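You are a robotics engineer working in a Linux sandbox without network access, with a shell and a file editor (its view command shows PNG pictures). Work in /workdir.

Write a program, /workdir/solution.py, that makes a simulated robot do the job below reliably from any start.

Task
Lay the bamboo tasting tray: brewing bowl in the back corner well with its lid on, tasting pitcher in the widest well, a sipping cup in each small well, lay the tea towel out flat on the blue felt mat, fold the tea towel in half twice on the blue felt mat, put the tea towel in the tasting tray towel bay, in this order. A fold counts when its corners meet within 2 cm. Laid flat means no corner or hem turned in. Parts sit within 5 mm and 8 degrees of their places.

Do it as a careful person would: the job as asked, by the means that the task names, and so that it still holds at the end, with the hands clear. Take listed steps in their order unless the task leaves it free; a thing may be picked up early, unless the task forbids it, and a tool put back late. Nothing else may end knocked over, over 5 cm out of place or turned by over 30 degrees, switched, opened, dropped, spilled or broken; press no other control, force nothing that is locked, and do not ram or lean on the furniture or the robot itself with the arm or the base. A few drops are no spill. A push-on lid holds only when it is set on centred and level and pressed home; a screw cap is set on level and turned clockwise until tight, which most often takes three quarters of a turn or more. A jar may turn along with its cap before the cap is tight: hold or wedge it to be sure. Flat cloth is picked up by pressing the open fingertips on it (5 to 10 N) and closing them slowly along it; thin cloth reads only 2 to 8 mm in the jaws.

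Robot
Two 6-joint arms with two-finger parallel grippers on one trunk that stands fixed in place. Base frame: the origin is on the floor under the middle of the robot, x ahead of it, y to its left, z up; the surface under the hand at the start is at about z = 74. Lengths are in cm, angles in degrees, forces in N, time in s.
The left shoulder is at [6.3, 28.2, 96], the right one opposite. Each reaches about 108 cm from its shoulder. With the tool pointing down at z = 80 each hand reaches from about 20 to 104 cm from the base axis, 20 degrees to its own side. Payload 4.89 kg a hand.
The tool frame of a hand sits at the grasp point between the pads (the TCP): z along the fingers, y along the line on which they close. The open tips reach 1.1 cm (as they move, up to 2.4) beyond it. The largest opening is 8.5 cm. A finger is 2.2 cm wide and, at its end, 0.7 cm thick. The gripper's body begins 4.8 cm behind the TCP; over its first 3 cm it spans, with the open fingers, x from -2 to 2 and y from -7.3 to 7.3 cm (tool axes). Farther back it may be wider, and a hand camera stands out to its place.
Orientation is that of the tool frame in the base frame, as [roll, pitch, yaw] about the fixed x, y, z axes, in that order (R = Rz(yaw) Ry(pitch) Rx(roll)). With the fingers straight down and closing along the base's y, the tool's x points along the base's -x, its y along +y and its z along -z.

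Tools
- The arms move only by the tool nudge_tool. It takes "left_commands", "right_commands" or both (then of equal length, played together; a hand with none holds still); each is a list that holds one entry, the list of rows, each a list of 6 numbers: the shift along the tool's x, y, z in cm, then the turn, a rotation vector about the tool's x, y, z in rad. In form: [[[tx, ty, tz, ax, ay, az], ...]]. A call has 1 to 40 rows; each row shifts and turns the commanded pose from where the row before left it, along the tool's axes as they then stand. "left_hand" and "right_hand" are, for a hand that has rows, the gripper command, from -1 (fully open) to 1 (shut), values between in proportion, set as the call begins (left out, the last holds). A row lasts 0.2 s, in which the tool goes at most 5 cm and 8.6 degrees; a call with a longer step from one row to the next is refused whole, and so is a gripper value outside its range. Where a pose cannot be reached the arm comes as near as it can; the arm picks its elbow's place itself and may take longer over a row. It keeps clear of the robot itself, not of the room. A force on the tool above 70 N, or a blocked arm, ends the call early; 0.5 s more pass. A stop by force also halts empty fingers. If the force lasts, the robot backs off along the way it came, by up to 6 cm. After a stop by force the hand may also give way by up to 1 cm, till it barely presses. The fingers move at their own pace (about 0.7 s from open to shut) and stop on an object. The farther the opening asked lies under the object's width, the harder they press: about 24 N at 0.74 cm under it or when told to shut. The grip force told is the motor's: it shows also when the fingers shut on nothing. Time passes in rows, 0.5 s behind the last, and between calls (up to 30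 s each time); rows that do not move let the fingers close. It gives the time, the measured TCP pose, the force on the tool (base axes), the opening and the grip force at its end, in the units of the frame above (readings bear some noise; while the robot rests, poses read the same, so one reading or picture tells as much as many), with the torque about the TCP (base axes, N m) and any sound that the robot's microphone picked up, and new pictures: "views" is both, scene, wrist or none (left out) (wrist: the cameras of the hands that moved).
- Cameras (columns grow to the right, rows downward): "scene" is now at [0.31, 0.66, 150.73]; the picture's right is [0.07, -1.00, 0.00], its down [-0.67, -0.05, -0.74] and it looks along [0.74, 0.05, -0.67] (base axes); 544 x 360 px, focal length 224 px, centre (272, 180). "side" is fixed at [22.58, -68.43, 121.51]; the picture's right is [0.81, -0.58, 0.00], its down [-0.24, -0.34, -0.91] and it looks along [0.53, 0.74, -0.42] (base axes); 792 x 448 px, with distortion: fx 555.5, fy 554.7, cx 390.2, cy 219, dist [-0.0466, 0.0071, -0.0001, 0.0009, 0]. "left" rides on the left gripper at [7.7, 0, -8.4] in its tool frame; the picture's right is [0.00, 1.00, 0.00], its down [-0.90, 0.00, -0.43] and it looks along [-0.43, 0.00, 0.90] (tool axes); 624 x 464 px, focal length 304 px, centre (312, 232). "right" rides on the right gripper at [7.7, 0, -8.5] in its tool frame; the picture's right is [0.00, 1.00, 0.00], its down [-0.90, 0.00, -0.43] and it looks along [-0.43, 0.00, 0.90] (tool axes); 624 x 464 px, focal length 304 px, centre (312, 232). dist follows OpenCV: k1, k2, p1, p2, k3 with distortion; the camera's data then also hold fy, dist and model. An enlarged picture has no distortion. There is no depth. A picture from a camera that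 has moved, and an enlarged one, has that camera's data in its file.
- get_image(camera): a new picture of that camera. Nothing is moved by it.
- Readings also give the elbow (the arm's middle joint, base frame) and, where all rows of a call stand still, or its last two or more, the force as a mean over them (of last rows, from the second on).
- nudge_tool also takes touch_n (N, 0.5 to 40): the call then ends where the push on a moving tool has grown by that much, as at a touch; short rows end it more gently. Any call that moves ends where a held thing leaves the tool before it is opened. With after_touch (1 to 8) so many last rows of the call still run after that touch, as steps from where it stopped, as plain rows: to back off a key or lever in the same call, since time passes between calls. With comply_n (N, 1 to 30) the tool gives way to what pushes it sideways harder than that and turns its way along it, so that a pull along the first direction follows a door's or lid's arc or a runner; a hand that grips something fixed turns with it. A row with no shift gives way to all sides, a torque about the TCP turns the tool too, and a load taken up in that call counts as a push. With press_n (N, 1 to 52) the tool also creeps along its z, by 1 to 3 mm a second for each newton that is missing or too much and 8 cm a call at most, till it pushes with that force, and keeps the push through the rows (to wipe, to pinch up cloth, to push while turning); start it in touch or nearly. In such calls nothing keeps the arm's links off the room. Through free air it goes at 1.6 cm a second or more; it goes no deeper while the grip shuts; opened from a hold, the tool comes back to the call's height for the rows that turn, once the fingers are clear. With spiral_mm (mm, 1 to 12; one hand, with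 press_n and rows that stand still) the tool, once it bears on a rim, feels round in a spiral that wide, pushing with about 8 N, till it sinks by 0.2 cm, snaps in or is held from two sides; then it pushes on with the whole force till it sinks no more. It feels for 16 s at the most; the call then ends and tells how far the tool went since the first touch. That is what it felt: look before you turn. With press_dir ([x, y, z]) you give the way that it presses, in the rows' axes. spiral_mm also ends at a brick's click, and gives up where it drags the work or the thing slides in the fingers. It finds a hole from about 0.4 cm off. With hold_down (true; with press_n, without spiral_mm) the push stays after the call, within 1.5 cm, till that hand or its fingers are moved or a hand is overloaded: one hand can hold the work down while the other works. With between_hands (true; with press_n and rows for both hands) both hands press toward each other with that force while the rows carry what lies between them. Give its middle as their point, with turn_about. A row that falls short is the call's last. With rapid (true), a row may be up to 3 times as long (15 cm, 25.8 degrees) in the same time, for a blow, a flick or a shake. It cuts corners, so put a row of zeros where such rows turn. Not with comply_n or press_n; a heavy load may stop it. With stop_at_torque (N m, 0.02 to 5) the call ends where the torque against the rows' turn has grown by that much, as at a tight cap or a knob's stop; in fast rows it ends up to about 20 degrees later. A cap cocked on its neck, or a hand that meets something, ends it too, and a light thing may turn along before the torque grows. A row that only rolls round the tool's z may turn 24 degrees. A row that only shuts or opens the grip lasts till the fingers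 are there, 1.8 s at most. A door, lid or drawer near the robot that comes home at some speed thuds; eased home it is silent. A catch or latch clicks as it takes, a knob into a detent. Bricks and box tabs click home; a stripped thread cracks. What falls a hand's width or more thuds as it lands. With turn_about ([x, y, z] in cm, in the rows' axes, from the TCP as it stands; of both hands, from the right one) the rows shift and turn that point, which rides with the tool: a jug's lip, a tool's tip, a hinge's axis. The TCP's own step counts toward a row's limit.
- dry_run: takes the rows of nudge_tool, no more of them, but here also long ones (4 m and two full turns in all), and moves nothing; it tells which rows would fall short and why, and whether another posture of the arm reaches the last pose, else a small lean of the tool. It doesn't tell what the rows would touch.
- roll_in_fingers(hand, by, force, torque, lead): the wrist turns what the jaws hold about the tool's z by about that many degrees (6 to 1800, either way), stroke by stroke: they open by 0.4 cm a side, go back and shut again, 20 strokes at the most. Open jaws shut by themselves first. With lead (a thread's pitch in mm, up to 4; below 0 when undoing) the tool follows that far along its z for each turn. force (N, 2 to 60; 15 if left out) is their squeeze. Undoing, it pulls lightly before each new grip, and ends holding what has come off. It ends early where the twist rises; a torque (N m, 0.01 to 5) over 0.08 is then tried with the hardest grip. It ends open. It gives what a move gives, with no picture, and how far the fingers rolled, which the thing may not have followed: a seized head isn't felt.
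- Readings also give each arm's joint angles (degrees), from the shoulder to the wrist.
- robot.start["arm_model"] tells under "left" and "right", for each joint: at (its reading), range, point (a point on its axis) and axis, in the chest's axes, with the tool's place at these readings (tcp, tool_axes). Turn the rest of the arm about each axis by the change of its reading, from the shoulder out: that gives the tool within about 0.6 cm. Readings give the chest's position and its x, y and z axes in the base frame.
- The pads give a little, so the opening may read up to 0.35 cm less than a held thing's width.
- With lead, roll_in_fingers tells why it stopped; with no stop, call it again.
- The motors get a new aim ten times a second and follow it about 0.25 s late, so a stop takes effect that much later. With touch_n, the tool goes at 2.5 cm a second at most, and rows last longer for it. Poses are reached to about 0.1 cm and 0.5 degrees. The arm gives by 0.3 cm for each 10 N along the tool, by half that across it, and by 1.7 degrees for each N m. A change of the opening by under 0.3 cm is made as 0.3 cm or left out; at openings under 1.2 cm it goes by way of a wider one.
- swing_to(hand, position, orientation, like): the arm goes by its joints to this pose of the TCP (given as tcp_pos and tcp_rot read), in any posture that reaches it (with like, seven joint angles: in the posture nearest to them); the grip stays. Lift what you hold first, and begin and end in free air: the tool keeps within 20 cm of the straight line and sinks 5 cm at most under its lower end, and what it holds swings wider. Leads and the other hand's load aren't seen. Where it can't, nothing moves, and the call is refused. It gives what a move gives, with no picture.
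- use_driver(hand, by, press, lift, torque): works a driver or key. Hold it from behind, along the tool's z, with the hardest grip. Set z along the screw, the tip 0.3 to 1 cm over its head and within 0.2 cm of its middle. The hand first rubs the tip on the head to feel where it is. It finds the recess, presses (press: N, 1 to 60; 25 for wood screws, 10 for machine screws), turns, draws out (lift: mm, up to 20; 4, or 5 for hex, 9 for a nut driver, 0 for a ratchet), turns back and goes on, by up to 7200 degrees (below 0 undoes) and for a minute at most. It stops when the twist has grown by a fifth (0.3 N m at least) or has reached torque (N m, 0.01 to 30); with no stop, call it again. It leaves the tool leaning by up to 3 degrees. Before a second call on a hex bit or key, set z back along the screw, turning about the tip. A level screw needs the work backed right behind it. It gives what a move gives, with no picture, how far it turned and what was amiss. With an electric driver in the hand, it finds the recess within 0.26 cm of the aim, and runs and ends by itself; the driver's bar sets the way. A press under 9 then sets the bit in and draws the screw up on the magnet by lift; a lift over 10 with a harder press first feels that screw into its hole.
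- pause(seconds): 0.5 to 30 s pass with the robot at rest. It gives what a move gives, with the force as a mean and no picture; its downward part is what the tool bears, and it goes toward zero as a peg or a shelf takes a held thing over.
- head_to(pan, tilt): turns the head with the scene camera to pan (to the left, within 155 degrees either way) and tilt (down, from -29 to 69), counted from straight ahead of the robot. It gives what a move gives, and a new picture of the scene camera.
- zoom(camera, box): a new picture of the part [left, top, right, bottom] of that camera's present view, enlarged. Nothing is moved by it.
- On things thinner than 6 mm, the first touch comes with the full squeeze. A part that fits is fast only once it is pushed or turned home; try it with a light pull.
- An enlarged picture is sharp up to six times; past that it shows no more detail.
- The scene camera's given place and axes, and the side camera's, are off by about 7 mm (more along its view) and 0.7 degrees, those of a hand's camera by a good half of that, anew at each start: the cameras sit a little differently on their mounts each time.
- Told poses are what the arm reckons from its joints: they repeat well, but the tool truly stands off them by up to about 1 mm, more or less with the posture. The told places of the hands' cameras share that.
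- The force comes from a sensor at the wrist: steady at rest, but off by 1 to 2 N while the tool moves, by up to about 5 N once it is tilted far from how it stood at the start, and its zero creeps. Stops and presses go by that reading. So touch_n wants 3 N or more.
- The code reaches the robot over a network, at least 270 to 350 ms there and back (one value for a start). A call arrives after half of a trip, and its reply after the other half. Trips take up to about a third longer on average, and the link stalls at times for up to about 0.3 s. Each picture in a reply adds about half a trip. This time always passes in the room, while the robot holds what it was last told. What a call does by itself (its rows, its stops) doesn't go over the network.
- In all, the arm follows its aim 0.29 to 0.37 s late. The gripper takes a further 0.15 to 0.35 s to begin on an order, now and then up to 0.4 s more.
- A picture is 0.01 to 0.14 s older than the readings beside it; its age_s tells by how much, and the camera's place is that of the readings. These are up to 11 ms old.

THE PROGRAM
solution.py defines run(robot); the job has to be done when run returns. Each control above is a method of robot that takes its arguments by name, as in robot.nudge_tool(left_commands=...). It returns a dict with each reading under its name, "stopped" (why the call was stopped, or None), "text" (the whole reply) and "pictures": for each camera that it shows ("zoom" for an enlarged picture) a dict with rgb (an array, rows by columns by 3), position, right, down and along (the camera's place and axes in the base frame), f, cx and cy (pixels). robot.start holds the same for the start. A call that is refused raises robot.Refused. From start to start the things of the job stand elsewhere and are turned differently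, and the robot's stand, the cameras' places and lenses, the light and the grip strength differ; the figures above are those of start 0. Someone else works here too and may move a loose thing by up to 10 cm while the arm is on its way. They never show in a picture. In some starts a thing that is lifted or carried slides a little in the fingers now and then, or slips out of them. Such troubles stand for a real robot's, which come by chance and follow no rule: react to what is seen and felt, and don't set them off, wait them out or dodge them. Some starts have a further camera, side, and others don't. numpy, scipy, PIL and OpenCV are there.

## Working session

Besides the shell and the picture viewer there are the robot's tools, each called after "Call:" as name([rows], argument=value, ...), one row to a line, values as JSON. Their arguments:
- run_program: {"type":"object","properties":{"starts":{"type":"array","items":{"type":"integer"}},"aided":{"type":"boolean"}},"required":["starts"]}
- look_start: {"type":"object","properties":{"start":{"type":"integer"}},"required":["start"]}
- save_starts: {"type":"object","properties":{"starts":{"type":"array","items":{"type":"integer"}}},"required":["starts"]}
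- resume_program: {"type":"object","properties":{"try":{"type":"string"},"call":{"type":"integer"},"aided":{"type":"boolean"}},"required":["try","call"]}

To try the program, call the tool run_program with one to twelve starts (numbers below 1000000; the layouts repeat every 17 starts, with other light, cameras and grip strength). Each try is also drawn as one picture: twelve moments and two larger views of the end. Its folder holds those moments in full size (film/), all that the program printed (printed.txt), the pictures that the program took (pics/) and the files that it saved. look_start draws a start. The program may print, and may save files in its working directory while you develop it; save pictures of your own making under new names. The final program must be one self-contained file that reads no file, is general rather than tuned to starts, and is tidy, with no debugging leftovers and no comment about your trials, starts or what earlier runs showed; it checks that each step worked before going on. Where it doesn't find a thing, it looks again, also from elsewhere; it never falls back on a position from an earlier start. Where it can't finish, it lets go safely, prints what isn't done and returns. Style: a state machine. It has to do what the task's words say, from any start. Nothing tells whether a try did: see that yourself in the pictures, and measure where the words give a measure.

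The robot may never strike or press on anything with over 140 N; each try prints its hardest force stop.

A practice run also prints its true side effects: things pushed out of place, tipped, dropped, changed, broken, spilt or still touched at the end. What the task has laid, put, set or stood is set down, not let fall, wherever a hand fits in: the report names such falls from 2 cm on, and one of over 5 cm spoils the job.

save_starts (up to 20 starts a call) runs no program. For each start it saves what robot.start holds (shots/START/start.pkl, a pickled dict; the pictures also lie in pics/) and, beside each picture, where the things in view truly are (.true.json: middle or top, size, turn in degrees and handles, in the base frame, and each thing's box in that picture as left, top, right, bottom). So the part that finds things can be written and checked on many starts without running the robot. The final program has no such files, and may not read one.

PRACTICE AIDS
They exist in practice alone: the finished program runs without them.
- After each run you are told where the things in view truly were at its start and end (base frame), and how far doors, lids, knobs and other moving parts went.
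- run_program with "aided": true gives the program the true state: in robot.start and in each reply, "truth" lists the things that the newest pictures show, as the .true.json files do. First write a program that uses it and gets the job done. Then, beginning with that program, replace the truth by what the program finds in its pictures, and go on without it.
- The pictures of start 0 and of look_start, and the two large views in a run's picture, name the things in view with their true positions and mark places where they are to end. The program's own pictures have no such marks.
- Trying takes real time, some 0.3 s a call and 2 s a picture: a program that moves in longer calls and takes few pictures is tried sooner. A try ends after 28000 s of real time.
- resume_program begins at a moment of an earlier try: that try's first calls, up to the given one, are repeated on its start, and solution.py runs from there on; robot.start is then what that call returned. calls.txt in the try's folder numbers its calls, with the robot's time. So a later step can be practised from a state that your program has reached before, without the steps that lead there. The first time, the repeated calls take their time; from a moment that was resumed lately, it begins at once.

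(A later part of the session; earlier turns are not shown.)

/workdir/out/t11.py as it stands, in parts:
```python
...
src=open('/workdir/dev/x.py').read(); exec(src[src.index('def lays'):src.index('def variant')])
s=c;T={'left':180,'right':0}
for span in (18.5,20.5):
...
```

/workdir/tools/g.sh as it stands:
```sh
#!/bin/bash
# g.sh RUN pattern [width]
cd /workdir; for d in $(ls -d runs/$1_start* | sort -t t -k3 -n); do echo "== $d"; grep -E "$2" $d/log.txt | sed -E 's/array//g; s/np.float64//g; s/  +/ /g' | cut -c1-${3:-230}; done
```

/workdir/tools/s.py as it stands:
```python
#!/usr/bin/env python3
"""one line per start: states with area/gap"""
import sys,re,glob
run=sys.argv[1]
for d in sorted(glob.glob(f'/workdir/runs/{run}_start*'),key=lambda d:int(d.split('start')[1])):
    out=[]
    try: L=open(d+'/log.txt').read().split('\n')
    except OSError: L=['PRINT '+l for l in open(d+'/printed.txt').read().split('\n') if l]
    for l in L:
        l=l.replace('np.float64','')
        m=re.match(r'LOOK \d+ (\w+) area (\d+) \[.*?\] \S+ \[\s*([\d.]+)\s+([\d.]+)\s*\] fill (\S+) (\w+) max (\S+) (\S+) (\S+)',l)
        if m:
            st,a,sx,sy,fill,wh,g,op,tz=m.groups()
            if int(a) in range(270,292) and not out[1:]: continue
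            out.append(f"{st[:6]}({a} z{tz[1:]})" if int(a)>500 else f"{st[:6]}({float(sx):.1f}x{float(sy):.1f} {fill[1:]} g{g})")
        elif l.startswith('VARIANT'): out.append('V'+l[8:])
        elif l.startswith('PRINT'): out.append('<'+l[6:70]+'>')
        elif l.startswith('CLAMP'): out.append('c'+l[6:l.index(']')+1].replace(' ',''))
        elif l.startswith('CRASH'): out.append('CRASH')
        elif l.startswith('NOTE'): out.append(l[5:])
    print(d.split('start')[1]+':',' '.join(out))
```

Call:
run_program(starts=[0,1,2,3,4,5,6,7,8,9,10,11], aided=true)

```text
start 0: the program ran to its end; ended at 434 s after 193 calls; force stops 0; side effects: none; picture: runs/033_start0/film.png
truly, at the start (base frame, cm): bamboo tasting tray middle [73.7, 30.3, 75.1], turned -91.0 degrees; brewing bowl middle [91.9, 48.8, 76.4], turned -7.0 degrees; tasting pitcher middle [90.9, 25.2, 76.4], turned -3.0 degrees; sipping cup middle [91.5, 16.2, 75.4], turned 2.0 degrees; sipping cup middle [104.1, 18.1, 75.4], turned -13.0 degrees; brewing bowl lid middle [96.8, 34.3, 75.3], turned 4.0 degrees; tea towel middle [77.4, -31.9, 75.4], its own corners [[80.0, -33.5, 74.1], [85.5, -37.3, 74.1], [72.6, -39.1, 74.1], [66.9, -22.2, 74.7]], 37% lying open; blue felt mat top [81.0, -5.5, 74.4], turned -90.0 degrees; tasting tray towel bay top [73.6, 23.5, 74.6], turned -91.0 degrees; bamboo size sign middle [74.0, -56.0, 80.9], turned -85.0 degrees
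truly, at the end (base frame, cm): bamboo tasting tray middle [73.7, 30.3, 75.1], turned -91.0 degrees; brewing bowl middle [91.9, 48.8, 76.4], turned -7.0 degrees; tasting pitcher middle [90.9, 25.2, 76.4], turned -3.0 degrees; sipping cup middle [91.5, 16.2, 75.4], turned 2.0 degrees; sipping cup middle [104.1, 18.1, 75.4], turned -13.0 degrees; brewing bowl lid middle [96.8, 34.3, 75.3], turned 4.0 degrees; tea towel middle [78.5, -3.4, 74.6], its own corners [[64.5, -10.0, 74.8], [92.1, -9.9, 74.5], [92.4, -10.1, 74.7], [65.1, -10.4, 74.8]], 50% lying open; blue felt mat top [81.0, -5.5, 74.4], turned -90.0 degrees; tasting tray towel bay top [73.6, 23.5, 74.6], turned -91.0 degrees

start 1: the program ran to its end; ended at 436 s after 191 calls; force stops 0; side effects: none; picture: runs/033_start1/film.png
truly, at the start (base frame, cm): bamboo tasting tray middle [72.2, 36.6, 75.1], turned -86.0 degrees; brewing bowl middle [93.8, 48.5, 76.4], turned 17.0 degrees; tasting pitcher middle [94.2, 27.5, 76.4], turned -7.0 degrees; sipping cup middle [89.0, 16.7, 75.4], turned 9.0 degrees; sipping cup middle [104.8, 15.4, 75.4], turned -21.0 degrees; brewing bowl lid middle [96.0, 35.7, 75.3], turned 3.0 degrees; tea towel middle [77.4, -31.9, 75.4], its own corners [[80.0, -33.5, 74.1], [85.5, -37.3, 74.1], [72.6, -39.1, 74.1], [66.9, -22.2, 74.7]], 37% lying open; blue felt mat top [81.0, -5.5, 74.4], turned -90.0 degrees; tasting tray towel bay top [72.7, 29.8, 74.6], turned -86.0 degrees; bamboo size sign middle [74.0, -56.0, 80.9], turned -85.0 degrees; folded green t-shirt middle [74.3, -55.7, 77.1], turned -89.0 degrees; folded green t-shirt middle [75.4, -56.4, 75.0], turned -91.0 degrees
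truly, at the end (base frame, cm): bamboo tasting tray middle [72.2, 36.6, 75.1], turned -86.0 degrees; brewing bowl middle [93.8, 48.5, 76.4], turned 17.0 degrees; tasting pitcher middle [94.2, 27.5, 76.4], turned -7.0 degrees; sipping cup middle [89.0, 16.7, 75.4], turned 9.0 degrees; sipping cup middle [104.8, 15.4, 75.4], turned -21.0 degrees; brewing bowl lid middle [96.0, 35.7, 75.3], turned 3.0 degrees; tea towel middle [78.7, -3.4, 74.6], its own corners [[64.7, -9.9, 75.0], [92.1, -9.8, 74.5], [92.7, -10.3, 74.7], [66.0, -9.8, 76.0]], 51% lying open; blue felt mat top [81.0, -5.5, 74.4], turned -90.0 degrees; tasting tray towel bay top [72.7, 29.8, 74.6], turned -86.0 degrees

start 2: the program ran to its end; ended at 498 s after 257 calls; force stops 0; side effects: none; picture: runs/033_start2/film.png
truly, at the start (base frame, cm): bamboo tasting tray middle [74.0, 32.7, 75.1], turned -86.0 degrees; brewing bowl middle [93.2, 45.3, 76.4], turned 11.0 degrees; tasting pitcher middle [94.6, 27.7, 76.4], turned -10.0 degrees; sipping cup middle [90.8, 19.5, 75.4], turned -14.0 degrees; sipping cup middle [101.0, 17.4, 75.4], turned 21.0 degrees; brewing bowl lid middle [96.8, 35.9, 75.3], turned 2.0 degrees; tea towel middle [77.4, -31.9, 75.4], its own corners [[80.0, -33.5, 74.1], [85.5, -37.3, 74.1], [72.6, -39.1, 74.1], [66.9, -22.2, 74.7]], 37% lying open; blue felt mat top [81.0, -5.5, 74.4], turned -90.0 degrees; tasting tray towel bay top [74.4, 25.9, 74.6], turned -86.0 degrees
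truly, at the end (base frame, cm): bamboo tasting tray middle [74.0, 32.7, 75.1], turned -86.0 degrees; brewing bowl middle [93.2, 45.3, 76.4], turned 11.0 degrees; tasting pitcher middle [94.6, 27.7, 76.4], turned -10.0 degrees; sipping cup middle [90.8, 19.5, 75.4], turned -14.0 degrees; sipping cup middle [101.0, 17.4, 75.4], turned 21.0 degrees; brewing bowl lid middle [96.8, 35.9, 75.3], turned 2.0 degrees; tea towel middle [73.5, 25.5, 75.2], its own corners [[67.7, 18.2, 74.9], [68.0, 17.8, 74.9], [67.9, 17.7, 74.7], [68.5, 18.1, 75.4]], 26% lying open; blue felt mat top [81.0, -5.5, 74.4], turned -90.0 degrees; tasting tray towel bay top [74.4, 25.9, 74.6], turned -86.0 degrees

start 3: the program ran to its end; ended at 181 s after 85 calls; force stops 0; side effects: none; picture: runs/033_start3/film.png
truly, at the start (base frame, cm): bamboo tasting tray middle [72.8, 36.4, 75.1], turned -96.0 degrees; brewing bowl middle [94.2, 49.5, 76.4], turned -22.0 degrees; tasting pitcher middle [92.6, 27.2, 76.4], turned -4.0 degrees; sipping cup middle [91.0, 15.9, 75.4], turned 3.0 degrees; sipping cup middle [103.6, 7.7, 75.4], turned -34.0 degrees; brewing bowl lid middle [95.3, 38.0, 75.3], turned -14.0 degrees; tea towel middle [77.4, -31.9, 75.4], its own corners [[80.0, -33.5, 74.1], [85.5, -37.3, 74.1], [72.6, -39.1, 74.1], [66.9, -22.2, 74.7]], 37% lying open; blue felt mat top [81.0, -5.5, 74.4], turned -90.0 degrees; tasting tray towel bay top [72.1, 29.6, 74.6], turned -96.0 degrees; bamboo size sign middle [74.0, -56.0, 80.9], turned -85.0 degrees; folded green t-shirt middle [74.3, -55.7, 77.1], turned -89.0 degrees; folded green t-shirt middle [75.4, -56.4, 75.0], turned -91.0 degrees
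truly, at the end (base frame, cm): bamboo tasting tray middle [72.8, 36.4, 75.1], turned -96.0 degrees; brewing bowl middle [94.2, 49.5, 76.4], turned -22.0 degrees; tasting pitcher middle [92.6, 27.2, 76.4], turned -4.0 degrees; sipping cup middle [91.0, 15.9, 75.4], turned 3.0 degrees; sipping cup middle [103.6, 7.7, 75.4], turned -34.0 degrees; brewing bowl lid middle [95.3, 38.0, 75.3], turned -14.0 degrees; tea towel middle [79.1, -5.5, 74.8], its own corners [[93.2, 7.5, 74.5], [92.8, -6.9, 76.2], [66.8, -19.8, 74.5], [65.8, 4.9, 74.5]], 77% lying open; blue felt mat top [81.0, -5.5, 74.4], turned -90.0 degrees; tasting tray towel bay top [72.1, 29.6, 74.6], turned -96.0 degrees

start 4: the program ran to its end; ended at 443 s after 195 calls; force stops 0; side effects: none; picture: runs/033_start4/film.png
truly, at the start (base frame, cm): bamboo tasting tray middle [71.6, 35.5, 75.1], turned -88.0 degrees; brewing bowl middle [101.4, 36.8, 76.4], turned -3.0 degrees; tasting pitcher middle [87.8, 26.3, 76.4], turned 12.0 degrees; sipping cup middle [91.0, 16.3, 75.4], turned 5.0 degrees; sipping cup middle [96.4, 24.9, 75.4], turned -22.0 degrees; brewing bowl lid middle [91.4, 40.0, 75.3], turned 3.0 degrees; tea towel middle [77.4, -31.9, 75.4], its own corners [[80.0, -33.5, 74.1], [85.5, -37.3, 74.1], [72.6, -39.1, 74.1], [66.9, -22.2, 74.7]], 37% lying open; blue felt mat top [81.0, -5.5, 74.4], turned -90.0 degrees; tasting tray towel bay top [71.8, 28.7, 74.6], turned -88.0 degrees; bamboo size sign middle [74.0, -56.0, 80.9], turned -85.0 degrees; folded green t-shirt middle [74.3, -55.7, 77.1], turned -89.0 degrees; folded green t-shirt middle [75.4, -56.4, 75.0], turned -91.0 degrees
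truly, at the end (base frame, cm): bamboo tasting tray middle [71.6, 35.5, 75.1], turned -88.0 degrees; brewing bowl middle [101.4, 36.8, 76.4], turned -3.0 degrees; tasting pitcher middle [87.8, 26.3, 76.4], turned 12.0 degrees; sipping cup middle [91.0, 16.3, 75.4], turned 5.0 degrees; sipping cup middle [96.4, 24.9, 75.4], turned -22.0 degrees; brewing bowl lid middle [91.4, 40.0, 75.3], turned 3.0 degrees; tea towel middle [78.8, -3.0, 74.6], its own corners [[65.0, -10.1, 74.5], [92.6, -9.0, 74.5], [92.7, -9.8, 74.6], [65.3, -9.9, 75.1]], 51% lying open; blue felt mat top [81.0, -5.5, 74.4], turned -90.0 degrees; tasting tray towel bay top [71.8, 28.7, 74.6], turned -88.0 degrees

start 5: the program ran to its end; ended at 438 s after 195 calls; force stops 0; side effects: none; picture: runs/033_start5/film.png
truly, at the start (base frame, cm): bamboo tasting tray middle [73.3, 36.4, 75.1], turned -94.0 degrees; brewing bowl middle [97.3, 47.7, 76.4], turned 16.0 degrees; tasting pitcher middle [94.0, 28.0, 76.4], turned 0.0 degrees; sipping cup middle [91.6, 17.1, 75.4], turned 4.0 degrees; sipping cup middle [100.4, 19.0, 75.4], turned 5.0 degrees; brewing bowl lid middle [97.5, 35.9, 75.3], turned 3.0 degrees; tea towel middle [77.4, -31.9, 75.4], its own corners [[80.0, -33.5, 74.1], [85.5, -37.3, 74.1], [72.6, -39.1, 74.1], [66.9, -22.2, 74.7]], 37% lying open; blue felt mat top [81.0, -5.5, 74.4], turned -90.0 degrees; tasting tray towel bay top [72.8, 29.6, 74.6], turned -94.0 degrees
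truly, at the end (base frame, cm): bamboo tasting tray middle [73.3, 36.4, 75.1], turned -94.0 degrees; brewing bowl middle [97.3, 47.7, 76.4], turned 16.0 degrees; tasting pitcher middle [94.0, 28.0, 76.4], turned 0.0 degrees; sipping cup middle [91.6, 17.1, 75.4], turned 4.0 degrees; sipping cup middle [100.4, 19.0, 75.4], turned 5.0 degrees; brewing bowl lid middle [97.5, 35.9, 75.3], turned 3.0 degrees; tea towel middle [78.7, -3.3, 74.6], its own corners [[64.8, -10.1, 74.7], [92.4, -9.7, 74.5], [92.7, -10.2, 74.6], [65.8, -10.2, 74.7]], 51% lying open; blue felt mat top [81.0, -5.5, 74.4], turned -90.0 degrees; tasting tray towel bay top [72.8, 29.6, 74.6], turned -94.0 degrees

start 6: the program ran to its end; ended at 436 s after 194 calls; force stops 0; side effects: none; picture: runs/033_start6/film.png
truly, at the start (base frame, cm): bamboo tasting tray middle [72.8, 34.3, 75.1], turned -91.0 degrees; brewing bowl middle [97.0, 44.5, 76.4], turned -24.0 degrees; tasting pitcher middle [93.6, 26.7, 76.4], turned 4.0 degrees; sipping cup middle [89.1, 18.6, 75.4], turned -23.0 degrees; sipping cup middle [103.5, 18.4, 75.4], turned -5.0 degrees; brewing bowl lid middle [95.8, 35.2, 75.3], turned 4.0 degrees; tea towel middle [77.4, -31.9, 75.4], its own corners [[80.0, -33.5, 74.1], [85.5, -37.3, 74.1], [72.6, -39.1, 74.1], [66.9, -22.2, 74.7]], 37% lying open; blue felt mat top [81.0, -5.5, 74.4], turned -90.0 degrees; tasting tray towel bay top [72.6, 27.5, 74.6], turned -91.0 degrees; bamboo size sign middle [74.0, -56.0, 80.9], turned -85.0 degrees; folded green t-shirt middle [74.3, -55.7, 77.1], turned -89.0 degrees
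truly, at the end (base frame, cm): bamboo tasting tray middle [72.8, 34.3, 75.1], turned -91.0 degrees; brewing bowl middle [97.0, 44.5, 76.4], turned -24.0 degrees; tasting pitcher middle [93.6, 26.7, 76.4], turned 4.0 degrees; sipping cup middle [89.1, 18.6, 75.4], turned -23.0 degrees; sipping cup middle [103.5, 18.4, 75.4], turned -5.0 degrees; brewing bowl lid middle [95.8, 35.2, 75.3], turned 4.0 degrees; tea towel middle [78.7, -3.2, 74.6], its own corners [[64.8, -10.1, 74.8], [92.4, -9.4, 74.5], [92.6, -10.0, 74.7], [65.2, -10.4, 74.9]], 51% lying open; blue felt mat top [81.0, -5.5, 74.4], turned -90.0 degrees; tasting tray towel bay top [72.6, 27.5, 74.6], turned -91.0 degrees

start 7: the program ran to its end; ended at 192 s after 100 calls; force stops 0; side effects: none; picture: runs/033_start7/film.png
truly, at the start (base frame, cm): bamboo tasting tray middle [74.0, 35.4, 75.1], turned -88.0 degrees; brewing bowl middle [92.3, 44.0, 76.4], turned 4.0 degrees; tasting pitcher middle [91.5, 27.5, 76.4], turned -6.0 degrees; sipping cup middle [90.3, 15.4, 75.4], turned -2.0 degrees; sipping cup middle [104.9, 16.1, 75.4], turned 22.0 degrees; brewing bowl lid middle [94.0, 35.7, 75.3], turned -6.0 degrees; tea towel middle [77.4, -31.9, 75.4], its own corners [[80.0, -33.5, 74.1], [85.5, -37.3, 74.1], [72.6, -39.1, 74.1], [66.9, -22.2, 74.7]], 37% lying open; blue felt mat top [81.0, -5.5, 74.4], turned -90.0 degrees; tasting tray towel bay top [74.2, 28.6, 74.6], turned -88.0 degrees
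truly, at the end (base frame, cm): bamboo tasting tray middle [74.0, 35.4, 75.1], turned -88.0 degrees; brewing bowl middle [92.3, 44.0, 76.4], turned 4.0 degrees; tasting pitcher middle [91.5, 27.5, 76.4], turned -6.0 degrees; sipping cup middle [90.3, 15.4, 75.4], turned -2.0 degrees; sipping cup middle [104.9, 16.1, 75.4], turned 22.0 degrees; brewing bowl lid middle [94.0, 35.7, 75.3], turned -6.0 degrees; tea towel middle [79.3, -6.7, 74.7], its own corners [[93.0, 8.1, 74.5], [94.3, -19.7, 74.5], [67.2, -18.1, 74.5], [64.4, 4.9, 74.5]], 93% lying open; blue felt mat top [81.0, -5.5, 74.4], turned -90.0 degrees; tasting tray towel bay top [74.2, 28.6, 74.6], turned -88.0 degrees

start 8: the program ran to its end; ended at 414 s after 191 calls; force stops 0; side effects: none; picture: runs/033_start8/film.png
truly, at the start (base frame, cm): bamboo tasting tray middle [74.0, 32.0, 75.1], turned -90.0 degrees; brewing bowl middle [96.0, 47.1, 76.4], turned -3.0 degrees; tasting pitcher middle [91.9, 27.1, 76.4], turned -2.0 degrees; sipping cup middle [91.3, 14.8, 75.4], turned -3.0 degrees; sipping cup middle [100.4, 12.9, 75.4], turned 26.0 degrees; brewing bowl lid middle [92.5, 35.7, 75.3], turned 27.0 degrees; tea towel middle [77.4, -31.9, 75.4], its own corners [[80.0, -33.5, 74.1], [85.5, -37.3, 74.1], [72.6, -39.1, 74.1], [66.9, -22.2, 74.7]], 37% lying open; blue felt mat top [81.0, -5.5, 74.4], turned -90.0 degrees; tasting tray towel bay top [74.0, 25.2, 74.6], turned -90.0 degrees; bamboo size sign middle [74.0, -56.0, 80.9], turned -85.0 degrees; folded green t-shirt middle [74.3, -55.7, 77.1], turned -89.0 degrees; folded green t-shirt middle [75.4, -56.4, 75.0], turned -91.0 degrees
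truly, at the end (base frame, cm): bamboo tasting tray middle [74.0, 32.0, 75.1], turned -90.0 degrees; brewing bowl middle [96.0, 47.1, 76.4], turned -3.0 degrees; tasting pitcher middle [91.9, 27.1, 76.4], turned -2.0 degrees; sipping cup middle [91.3, 14.8, 75.4], turned -3.0 degrees; sipping cup middle [100.4, 12.9, 75.4], turned 26.0 degrees; brewing bowl lid middle [92.5, 35.7, 75.3], turned 27.0 degrees; tea towel middle [78.7, -3.2, 74.7], its own corners [[64.7, -10.0, 74.5], [92.4, -9.2, 74.5], [92.7, -10.0, 74.6], [65.4, -10.2, 74.8]], 51% lying open; blue felt mat top [81.0, -5.5, 74.4], turned -90.0 degrees; tasting tray towel bay top [74.0, 25.2, 74.6], turned -90.0 degrees

start 9: the program ran to its end; ended at 422 s after 195 calls; force stops 0; side effects: none; picture: runs/033_start9/film.png
truly, at the start (base frame, cm): bamboo tasting tray middle [74.6, 33.8, 75.1], turned -89.0 degrees; brewing bowl middle [97.5, 47.7, 76.4], turned -1.0 degrees; tasting pitcher middle [94.3, 27.3, 76.4], turned -4.0 degrees; sipping cup middle [91.3, 14.4, 75.4], turned -11.0 degrees; sipping cup middle [101.4, 19.7, 75.4], turned -2.0 degrees; brewing bowl lid middle [91.2, 39.7, 75.3], turned 1.0 degrees; tea towel middle [77.4, -31.9, 75.4], its own corners [[80.0, -33.5, 74.1], [85.5, -37.3, 74.1], [72.6, -39.1, 74.1], [66.9, -22.2, 74.7]], 37% lying open; blue felt mat top [81.0, -5.5, 74.4], turned -90.0 degrees; tasting tray towel bay top [74.7, 27.0, 74.6], turned -89.0 degrees
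truly, at the end (base frame, cm): bamboo tasting tray middle [74.6, 33.8, 75.1], turned -89.0 degrees; brewing bowl middle [97.5, 47.7, 76.4], turned -1.0 degrees; tasting pitcher middle [94.3, 27.3, 76.4], turned -4.0 degrees; sipping cup middle [91.3, 14.4, 75.4], turned -11.0 degrees; sipping cup middle [101.4, 19.7, 75.4], turned -2.0 degrees; brewing bowl lid middle [91.2, 39.7, 75.3], turned 1.0 degrees; tea towel middle [78.8, -3.2, 74.6], its own corners [[64.9, -10.0, 74.7], [92.6, -9.2, 74.5], [92.8, -10.1, 74.8], [66.3, -9.7, 74.7]], 51% lying open; blue felt mat top [81.0, -5.5, 74.4], turned -90.0 degrees; tasting tray towel bay top [74.7, 27.0, 74.6], turned -89.0 degrees

start 10: the program ran to its end; ended at 344 s after 156 calls; force stops 0; side effects: none; picture: runs/033_start10/film.png
truly, at the start (base frame, cm): bamboo tasting tray middle [72.3, 32.0, 75.1], turned -94.0 degrees; brewing bowl middle [94.5, 45.7, 76.4], turned 5.0 degrees; tasting pitcher middle [90.5, 24.4, 76.4], turned -9.0 degrees; sipping cup middle [89.6, 16.9, 75.4], turned -2.0 degrees; sipping cup middle [99.0, 15.8, 75.4], turned 11.0 degrees; brewing bowl lid middle [96.7, 35.4, 75.3], turned -15.0 degrees; tea towel middle [77.4, -31.9, 75.4], its own corners [[80.0, -33.5, 74.1], [85.5, -37.3, 74.1], [72.6, -39.1, 74.1], [66.9, -22.2, 74.7]], 37% lying open; blue felt mat top [81.0, -5.5, 74.4], turned -90.0 degrees; tasting tray towel bay top [71.8, 25.2, 74.6], turned -94.0 degrees
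truly, at the end (base frame, cm): bamboo tasting tray middle [72.3, 32.0, 75.1], turned -94.0 degrees; brewing bowl middle [94.5, 45.7, 76.4], turned 5.0 degrees; tasting pitcher middle [90.5, 24.4, 76.4], turned -9.0 degrees; sipping cup middle [89.6, 16.9, 75.4], turned -2.0 degrees; sipping cup middle [99.0, 15.8, 75.4], turned 11.0 degrees; brewing bowl lid middle [96.7, 35.4, 75.3], turned -15.0 degrees; tea towel middle [71.1, 24.9, 75.2], its own corners [[64.3, 18.1, 75.0], [65.0, 18.3, 74.9], [64.8, 18.1, 74.7], [65.2, 18.0, 75.2]], 26% lying open; blue felt mat top [81.0, -5.5, 74.4], turned -90.0 degrees; tasting tray towel bay top [71.8, 25.2, 74.6], turned -94.0 degrees

start 11: the program ran to its end; ended at 436 s after 243 calls; force stops 0; side effects: none; picture: runs/033_start11/film.png
truly, at the start (base frame, cm): bamboo tasting tray middle [73.4, 36.6, 75.1], turned -89.0 degrees; brewing bowl middle [98.4, 43.9, 76.4], turned 2.0 degrees; tasting pitcher middle [94.1, 27.2, 76.4], turned -5.0 degrees; sipping cup middle [90.1, 15.4, 75.4], turned -16.0 degrees; sipping cup middle [102.1, 9.8, 75.4], turned -13.0 degrees; brewing bowl lid middle [90.5, 35.5, 75.3], turned 1.0 degrees; tea towel middle [77.4, -31.9, 75.4], its own corners [[80.0, -33.5, 74.1], [85.5, -37.3, 74.1], [72.6, -39.1, 74.1], [66.9, -22.2, 74.7]], 37% lying open; blue felt mat top [81.0, -5.5, 74.4], turned -90.0 degrees; tasting tray towel bay top [73.6, 29.8, 74.6], turned -89.0 degrees; bamboo size sign middle [74.0, -56.0, 80.9], turned -85.0 degrees; folded green t-shirt middle [74.3, -55.7, 77.1], turned -89.0 degrees; folded green t-shirt middle [75.4, -56.4, 75.0], turned -91.0 degrees
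truly, at the end (base frame, cm): bamboo tasting tray middle [73.4, 36.6, 75.1], turned -89.0 degrees; brewing bowl middle [98.4, 43.9, 76.4], turned 2.0 degrees; tasting pitcher middle [94.1, 27.2, 76.4], turned -5.0 degrees; sipping cup middle [90.1, 15.4, 75.4], turned -16.0 degrees; sipping cup middle [102.1, 9.8, 75.4], turned -13.0 degrees; brewing bowl lid middle [90.5, 35.5, 75.3], turned 1.0 degrees; tea towel middle [69.3, -2.3, 74.4], its own corners [[56.6, -9.5, 71.9], [83.0, -8.8, 74.5], [83.2, -8.9, 74.7], [56.7, -8.8, 73.2]], 50% lying open; blue felt mat top [81.0, -5.5, 74.4], turned -90.0 degrees; tasting tray towel bay top [73.6, 29.8, 74.6], turned -89.0 degrees
```

```bash
cd /workdir; tools/s.py 033 | cut -c1-600; tools/g.sh 033 "^BREADTH" 200 | tr '\n' ' ' | sed "s/== /\n/g; s/BREADTH//g; s/'left': //g; s/'right': //g" | cut -c1-400; grep -n "PRINT" -B6 runs/033_start0/log.txt | sed -n 1,30p | cut -c1-260
```

```text
0: V0.8 t0,0 fold_o(801 z5.4) slide_(28.1x14.6 .98 g0.7) <slide_strip: no free way for the arm> slide_(28.2x14.6 .97 g0.7) <slide_strip: no free way for the arm> slide_(28.2x14.6 .97 g0.7) <slide_strip: no free way for the arm> slide_(28.2x14.5 .98 g0.7) <slide_strip: no free way for the arm> slide_(28.3x14.6 .98 g0.7) <slide_strip: no free way for the arm> slide_(28.3x14.6 .97 g0.7) <slide_strip: no free way for the arm> slide_(28.1x14.6 .98 g0.7) <slide_strip: no free way for the arm> slide_(28.2x14.6 .97 g0.7) <slide_strip: no free way for the arm> slide_(28.2x14.6 .98 g0.7) <slide_strip: n
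1: V0.35 t0,0 fold_o(801 z5.8) slide_(27.9x14.6 .97 g1.6) <slide_strip: no free way for the arm> slide_(28.1x14.5 .97 g1.6) <slide_strip: no free way for the arm> slide_(28.1x14.6 .97 g1.6) <slide_strip: no free way for the arm> slide_(28.1x14.6 .97 g1.6) <slide_strip: no free way for the arm> slide_(28.1x14.6 .97 g1.6) <slide_strip: no free way for the arm> slide_(28.0x14.6 .97 g1.6) <slide_strip: no free way for the arm> slide_(28.1x14.6 .97 g1.6) <slide_strip: no free way for the arm> slide_(28.0x14.6 .97 g1.6) <slide_strip: no free way for the arm> slide_(28.1x14.6 .97 g1.6) <slide_strip: 
2: V0.8 t0,0 fold_o(801 z5.5) slide_(28.0x14.8 .97 g0.8) o3.3,3.3 fold_a(27.0x14.8 .96 g1.3) <fold_again: the arm fell short> o3.3,3.3 fold_a(26.5x14.8 .95 g1.3) <fold_again: the arm fell short> o3.3,3.2 fold_a(26.4x14.9 .95 g1.3) <fold_again: the arm fell short> o3.4,3.3 fold_a(26.4x14.8 .96 g1.3) <fold_again: the arm fell short> o3.3,3.2 fold_a(26.4x14.9 .95 g1.3) <fold_again: the arm fell short> o3.4,3.2 fold_a(26.5x14.8 .95 g1.3) <fold_again: the arm fell short> o3.4,3.2 fold_a(26.4x14.9 .95 g1.3) <fold_again: the arm fell short> o3.4,3.2 fold_a(26.4x14.9 .95 g1.3) <fold_again: the arm fel
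3: V0.35 t0,0 spread(613 z7.0) <spread_towel: no free way for the arm> spread(613 z7.0) <spread_towel: no free way for the arm> spread(610 z7.0) <Not done: lay the towel out flat on the mat; fold the towel in h>
4: V0.8 t0,0 fold_o(793 z5.6) slide_(28.0x14.8 .98 g0.8) <slide_strip: no free way for the arm> slide_(28.1x14.6 .98 g0.8) <slide_strip: no free way for the arm> slide_(28.2x14.7 .97 g0.8) <slide_strip: no free way for the arm> slide_(28.2x14.7 .97 g0.8) <slide_strip: no free way for the arm> slide_(28.1x14.8 .97 g0.8) <slide_strip: no free way for the arm> slide_(28.2x14.6 .97 g0.8) <slide_strip: no free way for the arm> slide_(28.1x14.7 .97 g0.8) <slide_strip: no free way for the arm> slide_(28.2x14.7 .97 g0.8) <slide_strip: no free way for the arm> slide_(28.2x14.8 .97 g0.8) <slide_strip: n
5: V0.35 t0,-22 fold_o(789 z5.8) slide_(28.1x14.8 .98 g1.0) <slide_strip: no free way for the arm> slide_(28.3x14.8 .97 g1.0) <slide_strip: no free way for the arm> slide_(28.2x14.8 .97 g1.0) <slide_strip: no free way for the arm> slide_(28.2x14.7 .98 g1.0) <slide_strip: no free way for the arm> slide_(28.3x14.7 .98 g1.0) <slide_strip: no free way for the arm> slide_(28.2x14.8 .97 g1.0) <slide_strip: no free way for the arm> slide_(28.3x14.8 .97 g1.0) <slide_strip: no free way for the arm> slide_(28.3x14.8 .97 g1.0) <slide_strip: no free way for the arm> slide_(28.3x14.8 .97 g1.0) <slide_strip
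6: V0.8 t0,0 fold_o(804 z5.6) slide_(28.0x14.8 .98 g0.7) <slide_strip: no free way for the arm> slide_(28.0x14.8 .97 g0.7) <slide_strip: no free way for the arm> slide_(28.1x14.7 .97 g0.7) <slide_strip: no free way for the arm> slide_(28.1x14.8 .97 g0.7) <slide_strip: no free way for the arm> slide_(28.0x14.7 .97 g0.7) <slide_strip: no free way for the arm> slide_(28.1x14.7 .97 g0.7) <slide_strip: no free way for the arm> slide_(28.0x14.7 .98 g0.7) <slide_strip: no free way for the arm> slide_(28.1x14.7 .98 g0.7) <slide_strip: no free way for the arm> slide_(28.1x14.7 .97 g0.7) <slide_strip: n
7: V0.35 <spread_towel: the fingers did not catch the towel> spread(18.0x21.1 .76 g6.8) t0,0 spread(763 z6.4) <spread_towel: the fingers did not catch the towel> spread(746 z6.7) <Not done: lay the towel out flat on the mat; fold the towel in h>
8: V0.8 t0,0 fold_o(795 z5.7) slide_(28.0x14.7 .97 g0.9) <slide_strip: no free way for the arm> slide_(28.2x14.5 .97 g0.9) <slide_strip: no free way for the arm> slide_(28.0x14.5 .98 g0.9) <slide_strip: no free way for the arm> slide_(28.1x14.5 .98 g0.9) <slide_strip: no free way for the arm> slide_(28.1x14.5 .98 g0.9) <slide_strip: no free way for the arm> slide_(28.1x14.5 .98 g0.9) <slide_strip: no free way for the arm> slide_(28.2x14.6 .97 g0.9) <slide_strip: no free way for the arm> slide_(28.1x14.6 .97 g0.9) <slide_strip: no free way for the arm> slide_(28.1x14.5 .98 g0.9) <slide_strip: n
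9: V0.35 t22,0 fold_o(800 z5.7) slide_(27.9x14.7 .98 g1.4) <slide_strip: no free way for the arm> slide_(28.1x14.7 .97 g1.4) <slide_strip: no free way for the arm> slide_(28.1x14.6 .97 g1.4) <slide_strip: no free way for the arm> slide_(28.1x14.6 .97 g1.4) <slide_strip: no free way for the arm> slide_(28.1x14.6 .98 g1.4) <slide_strip: no free way for the arm> slide_(28.1x14.6 .97 g1.4) <slide_strip: no free way for the arm> slide_(28.1x14.6 .98 g1.4) <slide_strip: no free way for the arm> slide_(28.1x14.5 .98 g1.4) <slide_strip: no free way for the arm> slide_(28.1x14.5 .98 g1.4) <slide_strip:
10: V0.8 t22,0 fold_o(799 z5.5) slide_(28.1x14.8 .97 g0.9) o3.6,3.2 fold_a(27.4x14.9 .95 g1.2) <fold_again: the arm fell short> o3.6,3.2 fold_a(27.0x14.8 .95 g1.2) c[0.25,0.25] push_s(14.3x14.7 .98 g1.0) o4.1,4.0 stow_s(11.8x15.0 .92 g1.2) c[0.36,0.4] end(13.9x14.7 .97 g0.9) <Done.>
11: V0.35 t0,0 fold_o(789 z5.9) slide_(28.0x14.6 .98 g1.0) o3.6,3.3 fold_a(27.5x14.8 .95 g1.5) <fold_again: the arm fell short> o3.5,3.4 fold_a(27.4x14.8 .94 g1.5) <fold_again: the arm fell short> o3.6,3.3 fold_a(27.3x14.8 .94 g1.5) <fold_again: the arm fell short> o3.6,3.3 fold_a(27.3x14.8 .94 g1.5) <fold_again: the arm fell short> o3.5,3.4 fold_a(27.3x14.8 .94 g1.5) <fold_again: the arm fell short> o3.5,3.3 fold_a(27.4x14.9 .93 g1.5) <fold_again: the arm fell short> o3.5,3.3 fold_a(27.4x14.9 .93 g1.5) <fold_again: the arm fell short> o3.6,3.3 fold_a(27.3x14.9 .93 g1.5) <fold_again: the arm f

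runs/033_start0  {180, 0} 26.5  {202, 0} 26.29  {158, 0} 26.31  {180, 22} 25.92  {180, -22} 26.43 
runs/033_start1  {180, 0} 25.46  {202, 0} 25.17  {158, 0} 25.4  {180, 22} 24.77  {180, -22} 25.52 
runs/033_start2  {180, 0} 25.47  {202, 0} 25.29  {158, 0} 25.18  {180, 22} 24.89  {180, -22} 25.38 
runs/033_start3  {180, 0} 23.72  {202, 0} 23.02  {158, 0} 23.41  {180, 22} 23.46  {180, -22} 23.08 
runs/033_start4  {180, 0} 26.13  {202, 0} 25.81  {158, 0} 25.42  {180, 22} 25.36  {180, -22} 26.05 
runs/033_start5  {180, 0} 25.1  {202, 0} 25.02  {158, 0} 25.05  {180, 22} 24.56  {180, -22} 25.56  {180, -44} 25.57 
runs/033_start6  {180, 0} 26.41  {202, 0} 26.28  {158, 0} 26.25  {180, 22} 25.95  {180, -22} 26.32 
runs/033_start7  {180, 0} 25.64  {202, 0} 25.72  {158, 0} 25.58  {180, 22} 25.2  {180, -22} 25.7 
runs/033_start8  {180, 0} 26.02  {202, 0} 25.83  {158, 0} 25.72  {180, 22} 25.47  {180, -22} 26.02 
runs/033_start9  {180, 0} 25.15  {202, 0} 25.43  {224, 0} 25.2  {180, 0} 25.48  {202, 22} 24.5  {202, -22} 25.62 
runs/033_start10  {180, 0} 23.44  {202, 0} 23.68  {224, 0} 23.66  {180, 0} 23.68  {202, 22} 23.08  {202, -22} 23.65 
runs/033_start11  {180, 0} 25.91  {202, 0} 25.29  {158, 0} 25.53  {180, 22} 25.07  {180, -22} 25.95 
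127-  [84 pic left]
128-  [85 pic right]
129-LOOK 85 slide_strip area 401 [78.5  -3.21] 0.4 [28.1  14.62] fill 0.98 True max 0.7 0.5 75.7 {'03': 0.7, '12': 0.4} [[64.5, -10.0, 74.8], [92.1, -9.9, 74.5], [92.4, -10.1, 74.7], [65.1, -10.4, 74.8]]
130-  [86 t=186.0 404s n=11 ] r [64.1, -40.04, 101.97] F[0.2, -0.2, 0.2] w=2.96 g=0.1 
131-  [87 t=189.3 407s n=11 ] l [64.0, 40.01, 102.11] F[1.1, 0.1, 0.1] w=3.04 g=0.0 
132-  [88 t=193.2 411s n=10 ] l [66.51, 3.45, 81.58] F[0.2, 0.2, -0.5] w=3.04 g=0.0 
133:PRINT slide_strip: no free way for the arm
--
138-  [93 pic left]
139-  [94 pic right]
140-LOOK 94 slide_strip area 402 [78.59 -3.1 ] 0.2 [28.2  14.63] fill 0.97 True max 0.7 0.5 75.7 {'03': 0.7, '12': 0.4} [[64.5, -10.0, 74.8], [92.1, -9.9, 74.5], [92.4, -10.1, 74.7], [65.1, -10.4, 74.8]]
141-  [95 t=207.8 427s n=11 ] r [63.95, -40.07, 102.06] F[0.3, -0.3, 0.1] w=2.99 g=0.1 
142-  [96 t=211.1 430s n=11 ] l [64.07, 40.01, 102.06] F[0.8, 0.6, -0.6] w=2.99 g=0.0 
143-  [97 t=214.2 433s n=10 ] l [66.8, 3.28, 81.65] F[1.0, 0.8, -0.5] w=2.99 g=0.1 
144:PRINT slide_strip: no free way for the arm
--
149-  [102 pic left]
150-  [103 pic right]
151-LOOK 103 slide_strip area 402 [78.59 -3.16] 0.0 [28.23 14.64] fill 0.97 True max 0.7 0.5 75.7 {'03': 0.7, '12': 0.4} [[64.5, -10.0, 74.8], [92.1, -9.9, 74.5], [92.4, -10.1, 74.7], [65.1, -10.4, 74.8]]
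152-  [104 t=227.9 446s n=11 ] r [63.95, -40.13, 101.94] F[0.2, -0.7, -0.2] w=2.99 g=0.1 
153-  [105 t=231.2 449s n=11 ] l [64.15, 40.1, 102.11] F[0.7, 0.9, -0.2] w=2.96 g=0.0 
154-  [106 t=234.3 452s n=10 ] l [67.02, 3.23, 81.79] F[0.5, 0.6, -0.1] w=2.96 g=0.1 
155:PRINT slide_strip: no free way for the arm
--
160-  [111 pic left]
161-  [112 pic right]
162-LOOK 112 slide_strip area 401 [78.65 -3.14] 0.3 [28.17 14.53] fill 0.98 True max 0.7 0.5 75.7 {'03': 0.7, '12': 0.4} [[64.5, -10.0, 74.8], [92.1, -9.9, 74.5], [92.4, -10.1, 74.7], [65.1, -10.4, 74.8]]
163-  [113 t=248.1 467s n=11 ] r [64.09, -40.0, 102.04] F[0.2, -0.4, -0.5] w=3.04 g=0.1 
164-  [114 t=251.3 470s n=11 ] l [64.15, 40.03, 101.94] F[-0.3, 0.0, -0.3] w=2.99 g=0.2 
165-  [115 t=254.6 474s n=10 ] l [66.95, 3.26, 81.54] F[0.3, 0.4, 0.4] w=2.99 g=0.1 
```

```bash
cd /workdir; for s in 2 10 11; do grep -n "fell short" -B5 runs/033_start$s/log.txt | sed -n 1,14p | cut -c1-330; echo; done; grep -n "CLAMP" -B9 runs/033_start10/log.txt | cut -c1-250; grep -h "fell\|short\|trunk" runs/033_start2/log.txt | sort | uniq -c | sort -rn | head
```

```text
149-OVER [3.26 3.26] top [1.3  2.12] far [3.03 3.02] true [(1.9, -2.2, -10), (2.3, -1.0, -10)]
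150-NOTE o3.3,3.3
151-LOOK 99 fold_again area 383 [69.77 -2.2 ] 1.0 [27.02 14.84] fill 0.96 True max 1.3 0.49 75.2 {'03': 1.3, '12': 0.4} [[56.6, -9.5, 71.8], [83.0, -9.0, 74.5], [83.3, -9.0, 74.7], [56.2, -9.5, 73.0]]
152-  [100 t=206.7 445s n=5 ] l [55.13, 3.03, 87.23] F[-1.6, 2.5, 2.5] w=6.04 g=0.0 r [55.07, -7.21, 87.2] F[-0.1, 0.9, -0.6] w=6.04 g=0.1 
153-  [101 t=209.3 447s n=8 ] l [53.38, 2.93, 74.98] F[-1.4, 3.7, 3.0] w=6.04 g=0.1 r [53.7, -7.34, 73.94] F[0.7, 3.2, -1.7] w=6.04 g=0.0 
154:PRINT fold_again: the arm fell short
--
165-OVER [3.29 3.27] top [0.72 1.59] far [3.01 3.01] true [(1.9, -2.2, -10), (2.3, -1.0, -10)]
166-NOTE o3.3,3.3
167-LOOK 111 fold_again area 373 [70.05 -2.14] 0.8 [26.49 14.8 ] fill 0.95 True max 1.3 0.49 75.2 {'03': 1.3, '12': 0.4} [[56.6, -9.5, 71.8], [83.0, -9.0, 74.5], [83.3, -9.0, 74.7], [56.2, -9.5, 73.0]]
168-  [112 t=226.5 466s n=5 ] l [55.15, 3.02, 87.27] F[-1.7, 2.2, 2.1] w=6.04 g=0.1 r [55.1, -7.25, 87.14] F[0.5, 1.1, -0.5] w=6.04 g=0.0 
169-  [113 t=229.1 469s n=8 ] l [53.36, 3.03, 75.32] F[-1.2, 3.3, 2.8] w=6.04 g=0.0 r [53.77, -7.15, 73.93] F[0.7, 2.6, -1.8] w=6.04 g=0.1 
170:PRINT fold_again: the arm fell short
--

159-OVER [3.63 3.22] top [1.33 2.22] far [2.91 3.08] true [(2.0, -2.1, -10), (1.9, -0.9, -9)]
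160-NOTE o3.6,3.2
161-LOOK 106 fold_again area 387 [69.94 -2.24] 0.0 [27.42 14.88] fill 0.95 True max 1.2 0.49 75.6 {'03': 1.2, '12': 0.5} [[56.5, -9.7, 71.9], [83.0, -8.8, 74.6], [83.4, -8.6, 74.7], [56.6, -9.4, 73.1]]
162-  [107 t=230.8 522s n=5 ] l [55.42, 2.96, 87.3] F[-1.4, 1.2, 0.0] w=6.37 g=0.0 r [55.37, -7.6, 87.28] F[0.1, -2.2, -1.7] w=6.33 g=0.0 
163-  [108 t=233.4 524s n=8 ] l [53.55, 2.87, 74.71] F[-0.4, -0.2, 0.7] w=6.37 g=0.1 r [53.88, -7.48, 73.7] F[1.9, -2.5, -3.2] w=6.33 g=0.1 
164:PRINT fold_again: the arm fell short

150-OVER [3.56 3.34] top [1.61 2.65] far [3.16 3.15] true [(1.9, -2.1, -10), (1.8, -0.8, -9)]
151-NOTE o3.6,3.3
152-LOOK 99 fold_again area 388 [69.42 -2.13] 1.2 [27.5  14.81] fill 0.95 True max 1.5 0.5 75.2 {'03': 1.5, '12': 0.3} [[56.6, -9.5, 71.9], [83.0, -8.8, 74.5], [83.2, -8.9, 74.7], [56.7, -8.8, 73.2]]
153-  [100 t=204.4 439s n=5 ] l [55.13, 2.93, 87.22] F[1.3, -0.9, -0.4] w=6.24 g=0.0 r [55.08, -7.16, 87.24] F[-0.6, 0.7, 1.0] w=6.28 g=0.1 
154-  [101 t=207.1 442s n=8 ] l [53.42, 2.75, 75.19] F[2.7, -0.7, -1.3] w=6.24 g=0.1 r [53.73, -7.29, 73.71] F[-0.4, 0.3, 1.3] w=6.28 g=0.0 
155:PRINT fold_again: the arm fell short
--
166-OVER [3.54 3.36] top [0.73 2.54] far [3.22 3.12] true [(1.9, -2.1, -10), (1.8, -0.8, -9)]
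167-NOTE o3.5,3.4
168-LOOK 111 fold_again area 378 [69.48 -2.13] 0.8 [27.35 14.76] fill 0.94 True max 1.5 0.5 75.2 {'03': 1.5, '12': 0.3} [[56.6, -9.5, 71.9], [83.0, -8.8, 74.5], [83.2, -8.9, 74.7], [56.7, -8.8, 73.2]]
169-  [112 t=223.7 463s n=5 ] l [55.18, 3.05, 87.4] F[1.6, -1.0, -0.3] w=6.24 g=0.1 r [55.16, -7.14, 87.22] F[-0.2, 0.6, 0.8] w=6.28 g=0.1 
170-  [113 t=226.3 465s n=8 ] l [53.29, 3.15, 75.36] F[2.8, -0.6, -1.3] w=6.24 g=0.1 r [53.82, -7.15, 73.7] F[-0.9, 0.5, 1.4] w=6.28 g=0.0 
171:PRINT fold_again: the arm fell short
--

176-NOTE o3.6,3.2
177-LOOK 118 fold_again area 377 [69.93 -2.39] 0.0 [27.03 14.76] fill 0.95 True max 1.2 0.49 75.6 {'03': 1.2, '12': 0.5} [[56.5, -9.7, 71.9], [83.0, -8.8, 74.6], [83.4, -8.6, 74.7], [56.6, -9.4, 73.1]]
178-  [119 t=250.9 545s n=5 ] l [55.26, 2.78, 87.23] F[-0.2, 1.1, -0.1] w=6.23 g=0.1 r [55.28, -7.56, 87.23] F[0.3, -2.1, -2.2] w=6.23 g=0.0 
179-  [120 t=253.6 547s n=8 ] l [53.53, 2.72, 74.46] F[-0.5, 0.5, 0.5] w=6.23 g=0.0 r [53.76, -7.51, 73.75] F[2.2, -2.2, -3.2] w=6.23 g=0.1 
180-  [121 t=257.9 556s n=9 {'touch_n': 8}] l [57.0, 2.83, 78.36] F[-0.2, 0.5, 0.7] w=6.23 g=0.0 r [56.99, -7.53, 78.37] F[2.2, -2.6, -4.2] w=6.23 g=0.0 
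181-      tw [[55.7, -9.5, 75.5], [83.0, -8.8, 74.6], [83.4, -8.6, 74.7], [56.3, -9.1, 75.7]] 77.0 0.49
182-  [122 t=260.3 565s n=2 ] l [56.99, 2.83, 78.37] F[-0.1, 0.3, 0.8] w=0.25 g=42.7 r [56.99, -7.53, 78.38] F[1.9, -2.7, -4.4] w=0.25 g=42.9 
183-      tw [[57.4, -9.5, 78.3], [83.0, -8.8, 74.6], [83.4, -8.6, 74.7], [58.0, -8.9, 78.2]] 78.4 0.47
184-  [123 zoom]
185:CLAMP [0.25, 0.25] [3.55 3.17] HELD [[57.4, -9.5, 78.3], [83.0, -8.8, 74.6], [83.4, -8.6, 74.7], [58.0, -8.9, 78.2]] [59.24  2.34 77.77] [59.25 -7.05 77.78]
--
217-LOOK 144 stow_square area 162 [61.96 -2.34] 1.5 [11.8  14.96] fill 0.92 True max 1.2 0.23 76.6 {'01': 1.1, '02': 1.1, '03': 1.2, '12': 0.4, '13': 0.7, '23': 1.1} [[56.1, -9.7, 71.3], [56.7, -9.6, 72.2], [57.0, -9.5, 71.9], [56.1, -9.6, 72.5]]
218-  [145 t=312.8 756s n=5 ] l [55.5, 3.16, 87.29] F[-1.1, 0.1, -0.4] w=6.84 g=0.1 r [55.51, -7.8, 87.3] F[-0.1, -2.0, -2.2] w=6.84 g=0.0 
219-  [146 t=315.4 759s n=8 ] l [54.04, 3.07, 73.38] F[-0.2, 0.6, 0.5] w=6.84 g=0.2 r [54.08, -7.97, 73.43] F[2.6, -2.3, -3.4] w=6.84 g=0.0 
220-  [147 t=319.8 768s n=10 {'touch_n': 8}] l [57.24, 3.16, 78.61] F[0.1, 0.3, -0.4] w=6.84 g=0.0 r [57.14, -7.83, 78.53] F[2.1, -2.1, -4.2] w=6.84 g=0.1 
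221-      tw [[54.7, -9.5, 75.8], [56.0, -9.4, 75.6], [56.1, -9.5, 75.4], [55.5, -9.4, 76.0]] 77.6 0.24
222-  [148 t=322.2 779s n=2 ] l [57.23, 3.16, 78.6] F[0.2, 0.2, -0.4] w=0.36 g=42.1 r [57.14, -7.84, 78.54] F[2.0, -2.2, -4.2] w=0.4 g=43.1 
223-      tw [[56.9, -9.4, 78.7], [58.1, -9.2, 78.3], [58.0, -9.3, 78.2], [57.4, -9.2, 78.6]] 79.4 0.22
224-  [149 zoom]
225-      tw [[56.9, -9.4, 78.7], [58.1, -9.2, 78.3], [58.0, -9.3, 78.2], [57.4, -9.2, 78.7]] 79.4 0.22
226:CLAMP [0.36, 0.4] [4.08 4.01] HELD [[56.9, -9.4, 78.7], [58.1, -9.2, 78.3], [58.0, -9.3, 78.2], [57.4, -9.2, 78.7]] [59.49  2.67 78.  ] [59.4  -7.35 77.95]
     10 PRINT fold_again: the arm fell short
```

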